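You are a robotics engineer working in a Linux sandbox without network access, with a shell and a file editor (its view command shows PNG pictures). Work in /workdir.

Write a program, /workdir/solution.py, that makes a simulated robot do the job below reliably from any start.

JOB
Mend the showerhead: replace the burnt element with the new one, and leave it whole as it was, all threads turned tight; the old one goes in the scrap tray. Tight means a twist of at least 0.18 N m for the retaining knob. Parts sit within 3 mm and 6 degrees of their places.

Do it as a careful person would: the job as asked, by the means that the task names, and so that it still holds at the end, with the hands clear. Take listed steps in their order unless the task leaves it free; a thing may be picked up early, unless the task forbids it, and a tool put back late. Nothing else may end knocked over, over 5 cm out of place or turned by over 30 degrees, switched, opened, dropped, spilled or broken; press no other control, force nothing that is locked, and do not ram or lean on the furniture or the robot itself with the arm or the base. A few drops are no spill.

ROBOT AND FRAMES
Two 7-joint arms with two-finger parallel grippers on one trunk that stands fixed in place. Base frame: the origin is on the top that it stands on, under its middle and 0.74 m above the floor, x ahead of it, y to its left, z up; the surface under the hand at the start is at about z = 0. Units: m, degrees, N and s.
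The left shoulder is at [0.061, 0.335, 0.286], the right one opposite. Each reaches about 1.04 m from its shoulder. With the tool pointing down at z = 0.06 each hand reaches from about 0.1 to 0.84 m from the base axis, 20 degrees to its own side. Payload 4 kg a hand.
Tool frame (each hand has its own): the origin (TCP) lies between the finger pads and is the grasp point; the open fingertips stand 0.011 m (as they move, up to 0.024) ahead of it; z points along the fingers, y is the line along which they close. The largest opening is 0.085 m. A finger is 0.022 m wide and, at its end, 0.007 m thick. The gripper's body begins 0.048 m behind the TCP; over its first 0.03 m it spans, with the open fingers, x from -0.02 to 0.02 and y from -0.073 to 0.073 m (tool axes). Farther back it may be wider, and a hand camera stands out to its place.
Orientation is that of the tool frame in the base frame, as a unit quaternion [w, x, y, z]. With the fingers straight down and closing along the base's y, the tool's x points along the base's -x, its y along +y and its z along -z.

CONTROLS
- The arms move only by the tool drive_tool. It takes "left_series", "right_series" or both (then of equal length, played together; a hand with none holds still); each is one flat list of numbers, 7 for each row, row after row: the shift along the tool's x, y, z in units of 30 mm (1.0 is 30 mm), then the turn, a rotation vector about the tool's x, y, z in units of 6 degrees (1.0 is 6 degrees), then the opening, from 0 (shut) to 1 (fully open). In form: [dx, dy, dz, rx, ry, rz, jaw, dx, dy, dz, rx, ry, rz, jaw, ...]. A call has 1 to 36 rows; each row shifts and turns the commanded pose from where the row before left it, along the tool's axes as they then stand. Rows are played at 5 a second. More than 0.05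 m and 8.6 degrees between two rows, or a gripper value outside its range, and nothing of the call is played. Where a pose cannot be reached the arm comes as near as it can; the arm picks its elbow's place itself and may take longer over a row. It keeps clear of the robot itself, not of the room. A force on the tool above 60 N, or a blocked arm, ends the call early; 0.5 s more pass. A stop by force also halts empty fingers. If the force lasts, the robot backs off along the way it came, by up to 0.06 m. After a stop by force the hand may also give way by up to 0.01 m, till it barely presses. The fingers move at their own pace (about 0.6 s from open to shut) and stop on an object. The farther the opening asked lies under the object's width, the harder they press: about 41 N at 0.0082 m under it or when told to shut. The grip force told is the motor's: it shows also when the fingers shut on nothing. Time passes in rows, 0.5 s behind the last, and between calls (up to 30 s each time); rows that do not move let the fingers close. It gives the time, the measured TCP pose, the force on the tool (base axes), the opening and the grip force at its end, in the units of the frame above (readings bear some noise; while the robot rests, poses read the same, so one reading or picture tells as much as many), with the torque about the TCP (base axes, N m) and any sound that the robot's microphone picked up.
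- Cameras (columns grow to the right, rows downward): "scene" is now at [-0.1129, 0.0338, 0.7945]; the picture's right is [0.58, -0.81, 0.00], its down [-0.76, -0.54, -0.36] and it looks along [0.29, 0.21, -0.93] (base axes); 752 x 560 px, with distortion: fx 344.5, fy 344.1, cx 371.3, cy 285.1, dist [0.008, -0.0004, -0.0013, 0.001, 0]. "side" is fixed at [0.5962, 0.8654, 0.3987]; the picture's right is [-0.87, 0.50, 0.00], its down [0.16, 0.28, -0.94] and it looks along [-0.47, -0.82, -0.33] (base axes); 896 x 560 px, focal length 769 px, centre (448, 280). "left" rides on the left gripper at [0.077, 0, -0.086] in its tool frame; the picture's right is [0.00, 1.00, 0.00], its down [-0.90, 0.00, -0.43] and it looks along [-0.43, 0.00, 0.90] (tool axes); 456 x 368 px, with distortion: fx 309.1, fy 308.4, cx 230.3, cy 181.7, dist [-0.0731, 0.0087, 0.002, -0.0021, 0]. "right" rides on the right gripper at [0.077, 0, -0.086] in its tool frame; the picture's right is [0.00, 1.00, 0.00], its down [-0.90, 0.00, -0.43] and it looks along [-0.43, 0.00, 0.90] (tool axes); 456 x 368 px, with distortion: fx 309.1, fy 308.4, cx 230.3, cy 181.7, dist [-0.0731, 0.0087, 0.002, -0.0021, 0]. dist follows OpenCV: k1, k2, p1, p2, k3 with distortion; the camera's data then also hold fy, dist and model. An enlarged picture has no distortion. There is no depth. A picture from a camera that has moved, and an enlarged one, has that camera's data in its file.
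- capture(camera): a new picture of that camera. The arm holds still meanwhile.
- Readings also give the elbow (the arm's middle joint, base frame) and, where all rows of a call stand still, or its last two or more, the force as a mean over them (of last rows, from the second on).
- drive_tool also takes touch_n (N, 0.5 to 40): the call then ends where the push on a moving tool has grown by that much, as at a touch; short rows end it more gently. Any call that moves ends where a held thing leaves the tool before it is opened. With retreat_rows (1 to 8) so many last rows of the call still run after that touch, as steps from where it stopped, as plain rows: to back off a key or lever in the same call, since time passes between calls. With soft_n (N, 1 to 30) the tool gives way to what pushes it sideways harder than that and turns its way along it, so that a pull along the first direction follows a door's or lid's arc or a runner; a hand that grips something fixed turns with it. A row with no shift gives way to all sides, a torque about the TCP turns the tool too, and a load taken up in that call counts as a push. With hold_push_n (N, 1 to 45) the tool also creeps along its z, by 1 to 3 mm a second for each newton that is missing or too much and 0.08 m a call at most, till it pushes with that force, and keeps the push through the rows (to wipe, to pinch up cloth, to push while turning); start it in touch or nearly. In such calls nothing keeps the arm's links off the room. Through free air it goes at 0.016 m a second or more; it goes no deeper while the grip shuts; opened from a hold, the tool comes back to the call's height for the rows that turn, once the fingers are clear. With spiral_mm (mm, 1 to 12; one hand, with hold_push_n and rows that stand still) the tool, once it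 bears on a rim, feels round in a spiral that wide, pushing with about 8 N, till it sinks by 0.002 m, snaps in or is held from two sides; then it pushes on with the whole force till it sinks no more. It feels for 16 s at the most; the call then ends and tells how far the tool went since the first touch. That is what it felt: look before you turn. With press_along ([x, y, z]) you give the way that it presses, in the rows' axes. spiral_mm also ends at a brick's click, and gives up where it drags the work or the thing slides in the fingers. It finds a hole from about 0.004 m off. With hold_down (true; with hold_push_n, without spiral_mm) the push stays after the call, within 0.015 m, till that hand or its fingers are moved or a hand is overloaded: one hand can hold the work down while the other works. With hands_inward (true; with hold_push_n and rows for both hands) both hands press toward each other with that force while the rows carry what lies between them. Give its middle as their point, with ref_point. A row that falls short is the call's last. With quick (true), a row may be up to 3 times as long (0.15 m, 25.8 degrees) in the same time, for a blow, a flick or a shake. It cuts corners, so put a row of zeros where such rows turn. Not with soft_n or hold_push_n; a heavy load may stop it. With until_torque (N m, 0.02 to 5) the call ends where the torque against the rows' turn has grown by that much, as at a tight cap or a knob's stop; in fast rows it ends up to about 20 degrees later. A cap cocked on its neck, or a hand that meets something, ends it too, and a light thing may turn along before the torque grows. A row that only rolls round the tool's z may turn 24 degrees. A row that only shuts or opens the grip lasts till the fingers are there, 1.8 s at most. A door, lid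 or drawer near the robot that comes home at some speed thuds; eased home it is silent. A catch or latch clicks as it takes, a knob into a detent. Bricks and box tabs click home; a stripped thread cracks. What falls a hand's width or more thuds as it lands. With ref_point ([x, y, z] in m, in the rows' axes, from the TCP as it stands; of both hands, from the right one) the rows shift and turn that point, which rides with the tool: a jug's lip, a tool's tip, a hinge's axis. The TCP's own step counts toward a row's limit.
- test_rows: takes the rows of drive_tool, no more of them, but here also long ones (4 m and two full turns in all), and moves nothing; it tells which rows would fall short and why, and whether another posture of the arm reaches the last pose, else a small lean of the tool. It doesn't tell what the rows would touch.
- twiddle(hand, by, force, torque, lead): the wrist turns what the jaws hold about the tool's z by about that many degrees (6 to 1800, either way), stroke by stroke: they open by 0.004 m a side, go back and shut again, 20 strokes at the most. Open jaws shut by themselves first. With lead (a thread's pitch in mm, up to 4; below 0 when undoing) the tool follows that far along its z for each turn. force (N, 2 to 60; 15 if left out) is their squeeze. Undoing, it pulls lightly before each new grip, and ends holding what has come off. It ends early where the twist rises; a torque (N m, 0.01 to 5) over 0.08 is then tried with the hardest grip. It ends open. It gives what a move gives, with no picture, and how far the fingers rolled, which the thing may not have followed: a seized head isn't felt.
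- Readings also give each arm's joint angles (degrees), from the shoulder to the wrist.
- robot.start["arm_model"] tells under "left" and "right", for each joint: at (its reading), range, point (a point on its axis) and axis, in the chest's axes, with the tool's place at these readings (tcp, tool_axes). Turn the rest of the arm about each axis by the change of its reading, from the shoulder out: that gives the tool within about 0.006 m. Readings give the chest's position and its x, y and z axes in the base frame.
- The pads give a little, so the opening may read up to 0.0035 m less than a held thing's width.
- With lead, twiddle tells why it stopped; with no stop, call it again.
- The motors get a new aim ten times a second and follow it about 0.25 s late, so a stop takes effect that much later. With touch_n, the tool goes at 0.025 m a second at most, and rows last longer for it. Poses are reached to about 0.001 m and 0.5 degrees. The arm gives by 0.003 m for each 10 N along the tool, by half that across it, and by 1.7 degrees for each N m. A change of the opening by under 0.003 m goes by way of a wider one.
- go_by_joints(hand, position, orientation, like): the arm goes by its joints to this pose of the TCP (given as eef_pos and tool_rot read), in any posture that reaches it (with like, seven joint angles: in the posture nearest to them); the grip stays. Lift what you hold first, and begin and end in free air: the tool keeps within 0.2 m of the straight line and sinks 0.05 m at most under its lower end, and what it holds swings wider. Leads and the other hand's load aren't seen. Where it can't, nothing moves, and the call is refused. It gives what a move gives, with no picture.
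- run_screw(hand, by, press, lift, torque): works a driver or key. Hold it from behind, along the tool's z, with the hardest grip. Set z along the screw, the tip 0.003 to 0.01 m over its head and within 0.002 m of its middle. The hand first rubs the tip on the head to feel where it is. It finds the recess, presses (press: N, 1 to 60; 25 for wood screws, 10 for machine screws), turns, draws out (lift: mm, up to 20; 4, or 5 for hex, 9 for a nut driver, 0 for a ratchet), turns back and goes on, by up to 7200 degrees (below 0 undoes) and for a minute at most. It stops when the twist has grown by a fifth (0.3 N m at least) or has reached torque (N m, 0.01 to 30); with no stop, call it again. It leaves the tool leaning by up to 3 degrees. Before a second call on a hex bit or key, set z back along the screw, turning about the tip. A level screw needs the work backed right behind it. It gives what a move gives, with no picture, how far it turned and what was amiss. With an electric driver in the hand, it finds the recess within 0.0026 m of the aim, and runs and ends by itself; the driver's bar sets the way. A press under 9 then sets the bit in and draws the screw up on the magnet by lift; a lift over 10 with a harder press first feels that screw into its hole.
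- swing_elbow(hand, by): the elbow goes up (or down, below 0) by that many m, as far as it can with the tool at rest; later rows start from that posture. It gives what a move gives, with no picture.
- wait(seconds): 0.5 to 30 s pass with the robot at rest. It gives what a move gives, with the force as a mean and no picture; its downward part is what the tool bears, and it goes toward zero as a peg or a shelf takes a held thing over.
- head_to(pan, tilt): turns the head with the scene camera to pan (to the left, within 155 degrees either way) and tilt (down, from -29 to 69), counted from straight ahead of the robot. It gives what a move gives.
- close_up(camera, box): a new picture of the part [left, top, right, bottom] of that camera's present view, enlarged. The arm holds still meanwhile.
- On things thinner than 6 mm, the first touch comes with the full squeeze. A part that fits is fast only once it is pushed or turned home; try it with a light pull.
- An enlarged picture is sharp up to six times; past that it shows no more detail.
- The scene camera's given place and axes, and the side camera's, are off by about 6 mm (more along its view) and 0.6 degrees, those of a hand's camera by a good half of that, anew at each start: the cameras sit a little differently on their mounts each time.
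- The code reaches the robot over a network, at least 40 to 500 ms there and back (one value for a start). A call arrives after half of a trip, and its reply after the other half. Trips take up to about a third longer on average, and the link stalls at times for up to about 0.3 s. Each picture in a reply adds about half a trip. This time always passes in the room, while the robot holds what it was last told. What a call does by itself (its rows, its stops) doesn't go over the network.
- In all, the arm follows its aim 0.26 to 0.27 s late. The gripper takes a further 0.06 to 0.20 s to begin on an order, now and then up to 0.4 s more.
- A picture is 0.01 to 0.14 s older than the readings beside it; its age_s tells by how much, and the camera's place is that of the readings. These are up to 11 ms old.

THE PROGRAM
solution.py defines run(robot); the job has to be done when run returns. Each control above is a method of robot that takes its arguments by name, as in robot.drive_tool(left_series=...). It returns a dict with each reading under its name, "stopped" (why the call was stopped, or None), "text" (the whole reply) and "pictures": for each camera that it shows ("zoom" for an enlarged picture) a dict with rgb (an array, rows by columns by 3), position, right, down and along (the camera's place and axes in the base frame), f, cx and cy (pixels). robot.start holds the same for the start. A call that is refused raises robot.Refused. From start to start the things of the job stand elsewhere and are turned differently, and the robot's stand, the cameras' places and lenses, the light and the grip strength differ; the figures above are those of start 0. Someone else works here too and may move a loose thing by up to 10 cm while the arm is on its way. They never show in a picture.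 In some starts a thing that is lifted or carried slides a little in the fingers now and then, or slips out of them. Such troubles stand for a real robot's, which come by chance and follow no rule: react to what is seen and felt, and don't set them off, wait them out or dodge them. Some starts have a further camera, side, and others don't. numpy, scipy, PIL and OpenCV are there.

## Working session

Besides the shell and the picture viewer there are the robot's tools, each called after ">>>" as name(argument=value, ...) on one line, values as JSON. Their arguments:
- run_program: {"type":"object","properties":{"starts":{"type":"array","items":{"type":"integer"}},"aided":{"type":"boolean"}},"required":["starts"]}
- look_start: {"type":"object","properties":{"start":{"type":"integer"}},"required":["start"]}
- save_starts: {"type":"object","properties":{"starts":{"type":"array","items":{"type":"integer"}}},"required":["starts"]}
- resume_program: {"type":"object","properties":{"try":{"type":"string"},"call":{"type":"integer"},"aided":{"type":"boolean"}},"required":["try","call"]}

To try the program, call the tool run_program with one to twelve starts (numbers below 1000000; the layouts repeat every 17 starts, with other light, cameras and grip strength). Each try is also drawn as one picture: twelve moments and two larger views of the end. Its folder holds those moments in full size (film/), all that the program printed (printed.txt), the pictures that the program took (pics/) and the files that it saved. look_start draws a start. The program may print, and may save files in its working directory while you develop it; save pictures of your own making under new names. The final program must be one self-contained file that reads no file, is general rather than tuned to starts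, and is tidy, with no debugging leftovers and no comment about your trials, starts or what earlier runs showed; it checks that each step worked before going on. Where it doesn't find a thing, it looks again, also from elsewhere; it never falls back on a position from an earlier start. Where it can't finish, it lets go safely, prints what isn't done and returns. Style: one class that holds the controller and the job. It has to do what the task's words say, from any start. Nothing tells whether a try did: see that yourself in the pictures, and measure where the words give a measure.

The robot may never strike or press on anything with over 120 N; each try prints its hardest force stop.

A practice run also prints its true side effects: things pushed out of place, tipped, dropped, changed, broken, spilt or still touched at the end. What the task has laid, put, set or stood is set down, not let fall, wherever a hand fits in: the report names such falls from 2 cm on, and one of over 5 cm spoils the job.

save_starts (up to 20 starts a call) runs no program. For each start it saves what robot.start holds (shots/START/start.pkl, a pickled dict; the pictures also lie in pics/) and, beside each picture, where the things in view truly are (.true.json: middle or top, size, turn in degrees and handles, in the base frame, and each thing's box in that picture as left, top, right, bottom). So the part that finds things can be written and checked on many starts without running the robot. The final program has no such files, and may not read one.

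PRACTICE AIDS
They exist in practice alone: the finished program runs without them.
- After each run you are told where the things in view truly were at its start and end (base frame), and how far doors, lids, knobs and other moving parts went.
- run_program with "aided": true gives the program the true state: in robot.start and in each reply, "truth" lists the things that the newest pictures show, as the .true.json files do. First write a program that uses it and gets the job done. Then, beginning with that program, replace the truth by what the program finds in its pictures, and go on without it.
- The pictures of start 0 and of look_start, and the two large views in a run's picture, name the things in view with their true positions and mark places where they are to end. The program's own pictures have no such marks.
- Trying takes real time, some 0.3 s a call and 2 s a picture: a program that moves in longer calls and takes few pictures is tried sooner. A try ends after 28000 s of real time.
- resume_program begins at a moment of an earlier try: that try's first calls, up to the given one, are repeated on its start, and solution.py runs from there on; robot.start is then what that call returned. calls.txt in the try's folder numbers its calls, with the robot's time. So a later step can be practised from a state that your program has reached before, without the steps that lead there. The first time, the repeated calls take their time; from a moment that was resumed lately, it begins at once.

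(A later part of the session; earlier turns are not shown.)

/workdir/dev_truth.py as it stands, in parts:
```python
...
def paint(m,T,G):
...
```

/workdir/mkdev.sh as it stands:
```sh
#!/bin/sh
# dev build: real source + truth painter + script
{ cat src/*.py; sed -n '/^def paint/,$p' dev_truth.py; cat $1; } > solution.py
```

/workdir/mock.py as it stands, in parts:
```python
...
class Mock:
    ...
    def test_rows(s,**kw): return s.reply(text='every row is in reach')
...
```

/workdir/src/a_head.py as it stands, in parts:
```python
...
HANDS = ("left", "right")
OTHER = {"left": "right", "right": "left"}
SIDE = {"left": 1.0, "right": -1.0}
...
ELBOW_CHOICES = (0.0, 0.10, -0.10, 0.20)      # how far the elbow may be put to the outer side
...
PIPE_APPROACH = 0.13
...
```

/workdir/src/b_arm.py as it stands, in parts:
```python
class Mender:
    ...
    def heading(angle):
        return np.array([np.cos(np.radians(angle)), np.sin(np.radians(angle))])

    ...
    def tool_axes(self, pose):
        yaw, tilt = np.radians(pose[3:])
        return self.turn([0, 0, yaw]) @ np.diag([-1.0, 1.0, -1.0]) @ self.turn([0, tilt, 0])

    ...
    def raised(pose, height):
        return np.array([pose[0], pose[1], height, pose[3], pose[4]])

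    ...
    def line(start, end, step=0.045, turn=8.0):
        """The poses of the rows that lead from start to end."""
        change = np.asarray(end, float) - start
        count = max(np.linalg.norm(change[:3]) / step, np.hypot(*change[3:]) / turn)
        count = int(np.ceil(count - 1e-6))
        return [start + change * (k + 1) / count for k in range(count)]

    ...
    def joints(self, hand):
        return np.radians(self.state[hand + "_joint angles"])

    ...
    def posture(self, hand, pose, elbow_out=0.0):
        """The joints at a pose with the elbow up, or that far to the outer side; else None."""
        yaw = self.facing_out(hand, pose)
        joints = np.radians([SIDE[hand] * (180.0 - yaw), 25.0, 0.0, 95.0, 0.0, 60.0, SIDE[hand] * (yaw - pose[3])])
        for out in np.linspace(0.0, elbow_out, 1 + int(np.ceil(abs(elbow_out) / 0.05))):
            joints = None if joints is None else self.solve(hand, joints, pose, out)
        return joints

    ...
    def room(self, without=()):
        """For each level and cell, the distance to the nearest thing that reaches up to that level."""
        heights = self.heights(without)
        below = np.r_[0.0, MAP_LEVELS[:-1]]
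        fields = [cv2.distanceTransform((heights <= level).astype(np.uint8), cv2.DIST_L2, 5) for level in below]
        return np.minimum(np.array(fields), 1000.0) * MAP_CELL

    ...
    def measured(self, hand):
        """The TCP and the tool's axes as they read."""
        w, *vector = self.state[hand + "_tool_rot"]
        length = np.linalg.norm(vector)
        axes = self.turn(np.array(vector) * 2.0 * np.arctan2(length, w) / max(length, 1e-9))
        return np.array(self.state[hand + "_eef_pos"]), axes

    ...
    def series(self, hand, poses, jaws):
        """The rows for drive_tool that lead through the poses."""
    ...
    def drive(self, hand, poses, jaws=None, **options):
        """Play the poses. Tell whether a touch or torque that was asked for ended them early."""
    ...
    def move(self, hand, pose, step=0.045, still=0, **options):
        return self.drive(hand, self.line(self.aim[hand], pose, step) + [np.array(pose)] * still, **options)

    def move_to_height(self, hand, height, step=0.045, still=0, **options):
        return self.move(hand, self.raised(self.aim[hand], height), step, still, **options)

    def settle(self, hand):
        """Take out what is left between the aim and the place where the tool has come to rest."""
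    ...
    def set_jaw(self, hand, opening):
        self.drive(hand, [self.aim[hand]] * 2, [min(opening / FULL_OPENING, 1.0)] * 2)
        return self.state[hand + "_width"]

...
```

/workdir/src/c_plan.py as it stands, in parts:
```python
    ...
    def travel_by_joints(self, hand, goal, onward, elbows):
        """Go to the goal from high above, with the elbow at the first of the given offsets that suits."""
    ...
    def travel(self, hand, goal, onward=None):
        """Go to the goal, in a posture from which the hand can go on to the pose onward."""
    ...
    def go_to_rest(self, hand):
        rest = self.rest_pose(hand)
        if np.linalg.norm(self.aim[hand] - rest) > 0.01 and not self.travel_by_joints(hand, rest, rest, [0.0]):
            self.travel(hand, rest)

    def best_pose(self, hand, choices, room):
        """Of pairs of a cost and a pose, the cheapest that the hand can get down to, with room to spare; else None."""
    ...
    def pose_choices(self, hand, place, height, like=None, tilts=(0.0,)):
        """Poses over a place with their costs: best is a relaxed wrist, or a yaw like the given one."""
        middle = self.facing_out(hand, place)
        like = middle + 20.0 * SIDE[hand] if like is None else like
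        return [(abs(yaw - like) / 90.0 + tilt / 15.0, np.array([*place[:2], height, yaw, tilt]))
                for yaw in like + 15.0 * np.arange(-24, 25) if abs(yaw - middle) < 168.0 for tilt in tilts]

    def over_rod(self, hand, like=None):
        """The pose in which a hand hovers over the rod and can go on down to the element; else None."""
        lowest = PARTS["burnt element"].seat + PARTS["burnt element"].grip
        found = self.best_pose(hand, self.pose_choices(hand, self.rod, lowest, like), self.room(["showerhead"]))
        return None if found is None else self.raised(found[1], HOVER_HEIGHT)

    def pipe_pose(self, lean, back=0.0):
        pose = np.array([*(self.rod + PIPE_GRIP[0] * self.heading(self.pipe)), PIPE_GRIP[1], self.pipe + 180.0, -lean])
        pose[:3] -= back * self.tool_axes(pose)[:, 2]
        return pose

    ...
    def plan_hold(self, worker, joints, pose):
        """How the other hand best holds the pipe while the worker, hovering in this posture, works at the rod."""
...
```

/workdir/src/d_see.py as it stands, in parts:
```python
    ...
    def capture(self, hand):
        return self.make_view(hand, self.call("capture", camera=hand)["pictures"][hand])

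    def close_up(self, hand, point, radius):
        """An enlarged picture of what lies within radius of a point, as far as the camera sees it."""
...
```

```bash
cd /workdir && cat e12.py; cat dev_truth.py; cat mock.py; cat t8.py; cat dev_vis.py; cat t2.py
```

```text
class Dev(Mender):
    T={}
    def call(s,c,**k):
        r=super().call(c,**k)
        for t in r.get('truth') or []: s.T[t['name']]=t
        return r
    def note(s,tag,h):
        q=np.degrees(s.joints(h)).round().astype(int).tolist()
        s.log.append(f"{tag} t={s.state['time']:.0f} {h} miss={((s.measured(h)[0]-s.aim[h][:3])*1000).round(1)} q={q} F={s.state[h+'_force']} w={s.state[h+'_width']}")
    def go(s):
        s.log=[]
        for t in s.robot.start.get('truth') or []: s.T[t['name']]=t
        for h in HANDS:
            s.move_to_height(h,max(s.aim[h][2],0.36))
        for h in sorted(HANDS,key=lambda h:-SIDE[h]*s.aim[h][1]):
            s.go_to_rest_by_joints(h,0.05); s.note('rest',h)
        for h in HANDS:
            s.capture(h)
            for p in ([.40,.36,.38,180,12],[.34,.11,.38,180,15]):
                s.travel(h,np.array(p)*[1,SIDE[h],1,1,1]); s.capture(h)
            s.travel(h,s.rest_pose(h)); s.note('back',h)
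        paint(s,s.T,globals())
        plans=[]
        for h in HANDS:
            o=s.over_rod(h); p=o and s.plan_hold(h,*o)
            if p: plans.append((p.score,h,o[1]))
        _,w,hover=max(plans,key=lambda p:p[0]); g=OTHER[w]
        over=hover.copy(); over[:2]+=.04*s.heading(s.pipe); over[2]=.27
        s.travel(w,over); s.capture(w); s.close_up(w,np.r_[over[:2],.06],.11)
        s.travel(w,hover); s.drive(w,[hover]); s.note('hover',w); s.close_up(w,np.r_[s.rod,.104],.065)
        p=s.plan_hold(w,s.joints(w),hover); s.log.append(str(p))
        for yaw in(*p.stroke,p.wait_yaw):
            q=hover.copy(); q[3]=yaw; s.move(w,q,still=1); s.note('yaw',w); s.close_up(w,np.r_[s.rod,.104],.065)
        s.go_to_rest_by_joints(g,p.elbow_out)
        near=s.pipe_pose(p.lean,.13); s.jaw[g]=.6
        f=s.route(g,s.joints(g),s.aim[g],near,s.room(),s.other_arm(g),.22)
        s.drive(g,f[0]); s.note('near',g); s.log.append(str(np.degrees(f[1][-1]).round()))
        s.move(g,s.pipe_pose(p.lean,.03)); s.move(g,s.pipe_pose(p.lean),step=.005,touch_n=6); s.note('pipe',g)
        s.set_jaw(g,0); s.note('grip',g); s.capture(w)
        low=s.raised(s.aim[w],.084); r=s.robot.test_rows(**{w+'_series':s.series(w,s.line(s.aim[w],low),[.6]*9)}); s.log.append('low: '+r['text'][:200])
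        s.jaw[w]=.6; s.move_to_height(w,.146); s.note('down',w); s.settle(w); s.note('settled',w)
        for yaw in(*p.stroke,p.wait_yaw):
            q=s.aim[w].copy(); q[3]=yaw; s.drive(w,[s.aim[w]]+s.line(s.aim[w],q,turn=12)); s.note('stroke',w)
        s.move_to_height(w,.2)
        s.set_jaw(g,.05); s.move(g,near); s.travel(g,s.rest_pose(g)); s.note('rest',g)
        s.close_up(w,np.r_[s.rod,.104],.065)
        e=s.loose['new element']
        for h in(w,g):
            poses=[(c+t/20,np.array([*e[:2],.06,y,t])) for t in(0,15,30) for c,y in s.yaw_choices(h,e)]
            f=s.approach(h,poses,s.room(['new element']))
            if f:
                q=f[1].copy(); q[:3]-=.07*s.tool_axes(q)[:,2]; s.travel(h,q); s.note('elem',h); s.log.append(str(q)); s.capture(h); s.close_up(h,e+[0,0,.03],.045); break
            s.travel(h,s.rest_pose(h))
def run(robot):
    d=Dev(robot)
    try: d.go(); print('ok',d.state['time'])
    except Exception as e:
        import traceback; d.log.append(traceback.format_exc()); print('FAIL',d.state['time'],repr(e)[:150])
    open('log.txt','w').write('\n'.join(d.log))
import json,glob,pickle,numpy as np,cv2
def truth(s):
    T={}
    for f in sorted(glob.glob(f'/workdir/shots/{s}/pics/*.true.json')):
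        d=json.load(open(f)); d=d if isinstance(d,list) else d.get('things',d)
        for t in d: T.setdefault(t['name']+(str(t['centre']) if 'plug' in t['name'] else ''),t)
    return T
def paint(m,T,G):
    P=m.map_points(); g=np.zeros(G['MAP_SHAPE'])
    for n,t in T.items():
        if n.endswith('tray') or n=='leaflet':
            o=P-t['centre'][:2]; u=o@m.heading(t['yaw']); v=o@m.heading(t['yaw']+90)
            ins=(abs(u)<t['size'][0]/2)&(abs(v)<t['size'][1]/2)
            if n=='leaflet':
                v=v*np.sign(m.heading(t['yaw']+90)[0]); g=np.maximum(g,np.clip((v+t['size'][1]/2)*1.4,0,.27)*(abs(u)<.24))
            else: g[ins]=.024
        elif 'corners' in t:
            c=np.array(t['corners'])[:,:2]; im=np.zeros(g.shape,np.uint8)
            cv2.fillConvexPoly(im,cv2.convexHull(np.int32((c-G['MAP_CORNER'])/G['MAP_CELL'])[:,::-1].copy()),1)
            g[im>0]=np.maximum(g[im>0],.069 if 'shirt' in n else .012)
    m.ground=g
    b=T['shower body']; m.rod=np.array(b['centre'][:2])+.036*m.heading(b['yaw']); m.pipe=m.wrap(b['yaw']+180)
    if 'new element' in T: m.loose['new element']=np.array([*T['new element']['centre'][:2],T['new element']['foot_top_z'][0]])
    if 'scrap tray' in T: m.tray=np.array(T['scrap tray']['centre'][:2])
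# dev: kinematic stand-in for the robot (no pictures, no contact)
import numpy as np,pickle
from kin import Arm
from scipy.spatial.transform import Rotation as Rot
class Refused(Exception): pass
class Mock:
    Refused=Refused
    def __init__(s,n):
        s.start=pickle.load(open(f'/workdir/shots/{n}/start.pkl','rb')); st=s.start; s.t=0; s.calls=0
        s.arm={h:Arm(st['arm_model'][h],st['chest position']) for h in('left','right')}
        s.q={h:np.radians(st[h+'_joint angles']) for h in s.arm}; s.cmd={h:s.arm[h].fk(s.q[h])[:2] for h in s.arm}; s.w={h:.085 for h in s.arm}
        s.cam={h:(s.cmd[h][1].T@(np.array(st['pictures'][h]['position'])-s.cmd[h][0]),s.cmd[h][1].T@np.c_[st['pictures'][h]['right'],st['pictures'][h]['down'],st['pictures'][h]['along']]) for h in s.arm}
        s.F={h:np.zeros(3) for h in s.arm}; s.T={h:np.zeros(3) for h in s.arm}
    def reply(s,stopped=None,text=''):
        s.calls+=1; r=dict(stopped=stopped,text=text,time=s.t,pictures={})
        for h in s.arm:
            p,R=s.arm[h].fk(s.q[h])[:2]; q=Rot.from_matrix(R).as_quat()
            r.update({h+'_eef_pos':p.round(4).tolist(),h+'_tool_rot':[q[3],*q[:3]],h+'_width':s.w[h],h+'_joint angles':np.degrees(s.q[h]).tolist(),h+'_force':s.F[h].tolist(),h+'_ft_torque':s.T[h].tolist(),h+'_gripper_force':0})
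        return r
    def row(s,h,row,kw): s.w[h]=row[6]*.085
    def drive_tool(s,left_series=None,right_series=None,**kw):
        for h,ser in(('left',left_series),('right',right_series)):
            if ser is None: continue
            rows=np.array(ser).reshape(-1,7); assert 1<=len(rows)<=36,len(rows)
            for r in rows:
                d,a=np.linalg.norm(r[:3])*.03,np.linalg.norm(r[3:6])*6
                assert d<=.05 and 0<=r[6]<=1,r
                assert a<=8.6 or (a<=24 and d<6e-5 and np.hypot(r[3],r[4])<1e-3),r
            s.t+=.6
            for k,r in enumerate(rows):
                p,R=s.cmd[h]; s.cmd[h]=(p+R@r[:3]*.03,R@Rot.from_rotvec(np.radians(r[3:6]*6)).as_matrix())
                s.t+=max(.2,np.linalg.norm(r[:3])*.03/.025 if 'touch_n' in kw else 0)
                stop=s.row(h,r,kw)
                s.q[h]=s.arm[h].step(s.q[h],*s.cmd[h])
                lo,hi=s.arm[h].rng.T; assert np.all((s.q[h]>lo)&(s.q[h]<hi)),(h,np.degrees(s.q[h]))
                if stop: return s.reply(stop)
        return s.reply()
    def test_rows(s,**kw): return s.reply(text='every row is in reach')
    def go_by_joints(s,hand,position,orientation,like):
        R=Rot.from_quat([*orientation[1:],orientation[0]]).as_matrix(); q=s.arm[hand].step(np.radians(like),np.array(position),R)
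        assert abs(q-np.radians(like)).max()<.02
        s.t+=.6+np.degrees(abs(q-s.q[hand]).max())/20; s.q[hand]=q; s.cmd[hand]=(np.array(position),R); return s.reply()
    def pic(s,h):
        p,R=s.cmd[h]; d=dict(s.start['pictures'][h]); A=R@s.cam[h][1]; d.update(position=p+R@s.cam[h][0],right=A[:,0],down=A[:,1],along=A[:,2]); s.t+=.15; return d
    def capture(s,camera): r=s.reply(); r['pictures']={camera:s.pic(camera)}; return r
    def close_up(s,camera,box):
        assert 0<=box[0]<box[2]<=456 and 0<=box[1]<box[3]<=368,box
        r=s.reply(); r['pictures']={'zoom':s.pic(camera)}; return r
import sys; from mock import *; from dev_truth import truth
import solution
for n in range(17):
    r=Mock(n); r.start['truth']=list(truth(n).values()); print(n,end=' '); solution.Dev.T={}; solution.run(r)
import pickle,json,numpy as np,cv2,glob,os
from types import SimpleNamespace as NS
from scipy.spatial.transform import Rotation as Rot
np.set_printoptions(precision=4,suppress=True,linewidth=170,legacy='1.25')
def source(): return ''.join(open(f).read() for f in sorted(glob.glob('/workdir/src/*.py')))
G={}; exec(compile(source(),'src','exec'),G)
ST=pickle.load(open('/workdir/shots/3/start.pkl','rb'))
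def mender(st=ST): return G['Mender'](NS(start=st))
def tool_from(p):
    A=np.c_[p['right'],p['down'],p['along']]; c,s=np.cos(np.radians(25.6)),np.sin(np.radians(25.6))
    L=np.array([[0,1,0],[-c,0,-s],[-s,0,c]]).T
    R=A@L.T; return np.array(p['position'])-R@[.077,0,-.086],R
def getview(m,f,width=.06,hand=None):
    p=json.load(open(f.replace('.png','.json'))); p['rgb']=cv2.imread(f)[:,:,::-1]
    hand=hand or('left' if 'left' in os.path.basename(f) else 'right')
    t,R=tool_from(p); q=Rot.from_matrix(R).as_quat()
    m.state[hand+'_eef_pos']=t; m.state[hand+'_tool_rot']=[q[3],*q[:3]]; m.state[hand+'_width']=width
    return m.make_view(hand,p)
def draw(m,v,items,scale=1):
    im=np.ascontiguousarray(v.rgb[:,:,::-1]).astype(np.uint8); im=cv2.resize(im,None,fx=scale,fy=scale,interpolation=cv2.INTER_CUBIC)
    for name,foot,axis,hid in items:
        pts,w=m.outline(v,name,foot,axis,hid)
        if len(pts)==0: continue
        s=m.edge_support(v,pts,w)
        for p,k in zip(m.project(v,pts),s): cv2.circle(im,tuple(int(x) for x in ((p+.5)*scale-.5)*8),9,(0,255,0) if k>.4 else (0,0,255),-1,cv2.LINE_AA,3)
    return im
from dev_vis import *
from dev_truth import *
import time
for s in range(17):
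    st=pickle.load(open(f'shots/{s}/start.pkl','rb')); m=mender(st); T=truth(s); paint(m,T,G)
    for h in('left','right'):
        t=time.time(); o=m.over_rod(h)
        if o is None: continue
        for e in ((0,.1,-.1) if s in(0,5,16) else (0,)):
            p=m.plan_hold(h,m.posture(h,o,e),o)
            print(s,m.rod.round(2),round(m.pipe),h,e,o[3].round(),p and (round(p.score,2),p.elbow_out,p.lean,round(p.wait_yaw),np.round(p.stroke),np.round(p.gaps,3)),round(time.time()-t,1))
```

```bash
cd /workdir && cat > e12.py <<'EOF'

class Dev(Mender):
    T={}
    def call(s,c,**k):
        r=super().call(c,**k)
        for t in r.get('truth') or []: s.T[t['name']]=t
        return r
    def note(s,tag,h):
        q=np.degrees(s.joints(h)).round().astype(int).tolist()
        s.log.append(f"{tag} t={s.state['time']:.0f} {h} miss={((s.measured(h)[0]-s.aim[h][:3])*1000).round(1)} q={q} F={s.state[h+'_force']} w={s.state[h+'_width']}")
    def go(s):
        s.log=[]
        for t in s.robot.start.get('truth') or []: s.T[t['name']]=t
        for h in HANDS:
            s.move_to_height(h,max(s.aim[h][2],0.36))
        for h in sorted(HANDS,key=lambda h:-SIDE[h]*s.aim[h][1]):
            s.go_to_rest(h); s.note('rest',h)
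        for h in HANDS:
            s.capture(h)
            for p in ([.40,.36,.38,180,12],[.34,.11,.38,180,15]):
                s.travel(h,np.array(p)*[1,SIDE[h],1,1,1]); s.capture(h); s.note('survey',h)
            s.go_to_rest(h); s.note('back',h)
        paint(s,s.T,globals())
        plans=[]
        for h in HANDS:
            o=s.over_rod(h); j=None if o is None else s.posture(h,o); p=None if j is None else s.plan_hold(h,j,o)
            if p: plans.append((p.score,h,o))
        _,w,hover=max(plans,key=lambda p:p[0]); g=OTHER[w]
        over=hover.copy(); over[:2]+=.04*s.heading(s.pipe); over[2]=.27
        s.travel_by_joints(w,over,over,ELBOW_CHOICES); s.drive(w,[over]); s.capture(w); s.close_up(w,np.r_[over[:2],.06],.11)
        s.travel(w,hover); s.drive(w,[hover]); s.note('hover',w); s.close_up(w,np.r_[s.rod,.104],.065)
        p=s.plan_hold(w,s.joints(w),hover); s.log.append(str(p))
        for yaw in(*p.stroke,p.wait_yaw):
            q=hover.copy(); q[3]=yaw; s.move(w,q,still=1); s.note('yaw',w); s.close_up(w,np.r_[s.rod,.104],.065)
        near=s.pipe_pose(p.lean,PIPE_APPROACH); s.jaw[g]=.6
        s.log.append('joints '+str(s.travel_by_joints(g,near,s.pipe_pose(p.lean),[p.elbow_out])))
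        s.note('near',g)
        s.move(g,s.pipe_pose(p.lean,.03)); s.move(g,s.pipe_pose(p.lean),step=.005,touch_n=6); s.note('pipe',g)
        s.set_jaw(g,0); s.note('grip',g); s.capture(w)
        low=s.raised(s.aim[w],.084); r=s.robot.test_rows(**{w+'_series':s.series(w,s.line(s.aim[w],low),[.6]*9)}); s.log.append('low: '+r['text'][:200])
        s.jaw[w]=.6; s.move_to_height(w,.146); s.note('down',w); s.settle(w); s.note('settled',w)
        for yaw in(*p.stroke,p.wait_yaw):
            q=s.aim[w].copy(); q[3]=yaw; s.drive(w,[s.aim[w]]+s.line(s.aim[w],q,turn=12)); s.note('stroke',w); s.note('  holder',g)
        s.move_to_height(w,.2)
        s.set_jaw(g,.05); s.move(g,near); s.go_to_rest(g); s.note('rest',g)
        s.close_up(w,np.r_[s.rod,.104],.065)
        e=s.loose['new element']
        for h in(w,g):
            f=s.best_pose(h,s.pose_choices(h,e,e[2]+.054,tilts=(0,15,30)),s.room(['new element']))
            if f:
                q=f[1].copy(); q[:3]-=.07*s.tool_axes(q)[:,2]; s.travel(h,q,f[1]); s.drive(h,[q]); s.note('elem',h); s.log.append(str(q)); s.capture(h); s.close_up(h,e+[0,0,.03],.045); break
            s.go_to_rest(h)
def run(robot):
    d=Dev(robot)
    try: d.go(); print('ok',d.state['time'])
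    except Exception as e:
        import traceback; d.log.append(traceback.format_exc()); print('FAIL',d.state['time'],repr(e)[:150])
    open('log.txt','w').write('\n'.join(d.log))
EOF
./mkdev.sh e12.py; time python t8.py; cat log.txt; nproc; free -g
```

```text
0 ok 82.36911838519252
1 ok 86.38239747851158
2 ok 89.62041164673178
3 ok 87.05438325605549
4 ok 89.35422713786699
5 ok 92.46947334079344
6 ok 92.18263127573486
7 ok 88.26687744587937
8 ok 91.19045329582528
9 ok 90.2663327483788
10 ok 86.52893235204014
11 ok 86.96125350224106
12 ok 88.57218024071507
13 ok 86.37762552205923
14 ok 91.26098243127507
15 ok 87.09545243881861
16 ok 87.61600341436682
rest t=9 left miss=[0. 0. 0.] q=[-39, 8, 1, 99, 0, 73, 0] F=[0.0, 0.0, 0.0] w=0.085
rest t=16 right miss=[0. 0. 0.] q=[-39, 8, 1, 99, 0, 73, 0] F=[0.0, 0.0, 0.0] w=0.085
survey t=18 left miss=[0. 0. 0.] q=[-23, -5, -15, 99, -3, 74, 9] F=[0.0, 0.0, 0.0] w=0.085
survey t=20 left miss=[0. 0. 0.] q=[-6, -2, -51, 96, 10, 75, -47] F=[0.0, 0.0, 0.0] w=0.085
back t=24 left miss=[0. 0. 0.] q=[-39, 8, 1, 99, 0, 73, 0] F=[0.0, 0.0, 0.0] w=0.085
survey t=26 right miss=[0. 0. 0.] q=[-23, -5, -15, 99, -3, 74, 9] F=[0.0, 0.0, 0.0] w=0.085
survey t=28 right miss=[ 0. -0.  0.] q=[-6, -2, -51, 96, 10, 75, -47] F=[0.0, 0.0, 0.0] w=0.085
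back t=31 right miss=[0. 0. 0.] q=[-39, 8, 1, 99, 0, 73, 0] F=[0.0, 0.0, 0.0] w=0.085
hover t=40 right miss=[ 0. -0.  0.] q=[79, 35, 1, 78, 0, 67, -19] F=[0.0, 0.0, 0.0] w=0.085
namespace(score=np.float64(3.8718502466165035), holder='left', elbow_out=0.17, lean=36.0, wait_yaw=np.float64(214.33795847588226), stroke=(np.float64(94.33795847588226), np.float64(334.33795847588226)), gaps=(np.float64(0.029519999999999998), np.float64(0.011302512330825215), np.float64(0.09598558156134909)))
yaw t=45 right miss=[ 0. -0.  0.] q=[99, 38, 36, 79, -23, 71, -146] F=[0.0, 0.0, 0.0] w=0.085
yaw t=52 right miss=[ 0. -0.  0.] q=[65, 37, -23, 77, 15, 69, 65] F=[0.0, 0.0, 0.0] w=0.085
yaw t=56 right miss=[ 0. -0.  0.] q=[82, 35, 7, 78, -4, 67, -41] F=[0.0, 0.0, 0.0] w=0.085
joints True
near t=61 left miss=[ 0. -0.  0.] q=[-9, 54, -56, 95, 21, 83, -46] F=[0.0, 0.0, 0.0] w=0.051000000000000004
pipe t=64 left miss=[-0.  0.  0.] q=[-7, 61, -50, 112, 29, 61, -53] F=[0.0, 0.0, 0.0] w=0.051000000000000004
grip t=65 left miss=[-0.  0.  0.] q=[-7, 61, -50, 112, 29, 61, -53] F=[0.0, 0.0, 0.0] w=0.0
low: every row is in reach
down t=66 right miss=[ 0. -0.  0.] q=[82, 38, 6, 83, -5, 59, -40] F=[0.0, 0.0, 0.0] w=0.051000000000000004
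settled t=66 right miss=[ 0. -0.  0.] q=[82, 38, 6, 83, -5, 59, -40] F=[0.0, 0.0, 0.0] w=0.051000000000000004
stroke t=69 right miss=[ 0. -0.  0.] q=[99, 42, 37, 83, -27, 64, -143] F=[0.0, 0.0, 0.0] w=0.051000000000000004
  holder t=69 left miss=[-0.  0.  0.] q=[-7, 61, -50, 112, 29, 61, -53] F=[0.0, 0.0, 0.0] w=0.0
stroke t=73 right miss=[ 0. -0.  0.] q=[64, 41, -24, 82, 18, 61, 62] F=[0.0, 0.0, 0.0] w=0.051000000000000004
  holder t=73 left miss=[-0.  0.  0.] q=[-7, 61, -50, 112, 29, 61, -53] F=[0.0, 0.0, 0.0] w=0.0
stroke t=76 right miss=[ 0. -0.  0.] q=[82, 38, 6, 83, -5, 59, -40] F=[0.0, 0.0, 0.0] w=0.051000000000000004
  holder t=76 left miss=[-0.  0.  0.] q=[-7, 61, -50, 112, 29, 61, -53] F=[0.0, 0.0, 0.0] w=0.0
rest t=84 left miss=[0. 0. 0.] q=[-39, 8, 1, 99, 0, 73, 0] F=[0.0, 0.0, 0.0] w=0.049999975
elem t=87 right miss=[-0.  0. -0.] q=[76, 53, 6, 58, 1, 55, -23] F=[0.0, 0.0, 0.0] w=0.051000000000000004
[2.81632888e-01 3.37892324e-01 1.25614808e-01 2.31140236e+02
 1.50000000e+01]2
               total        used        free      shared  buff/cache   available
Mem:               3           0           3           0           0           3
Swap:              0           0           0
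real	1m17.410s
user	1m13.464s
sys	0m3.873s
```

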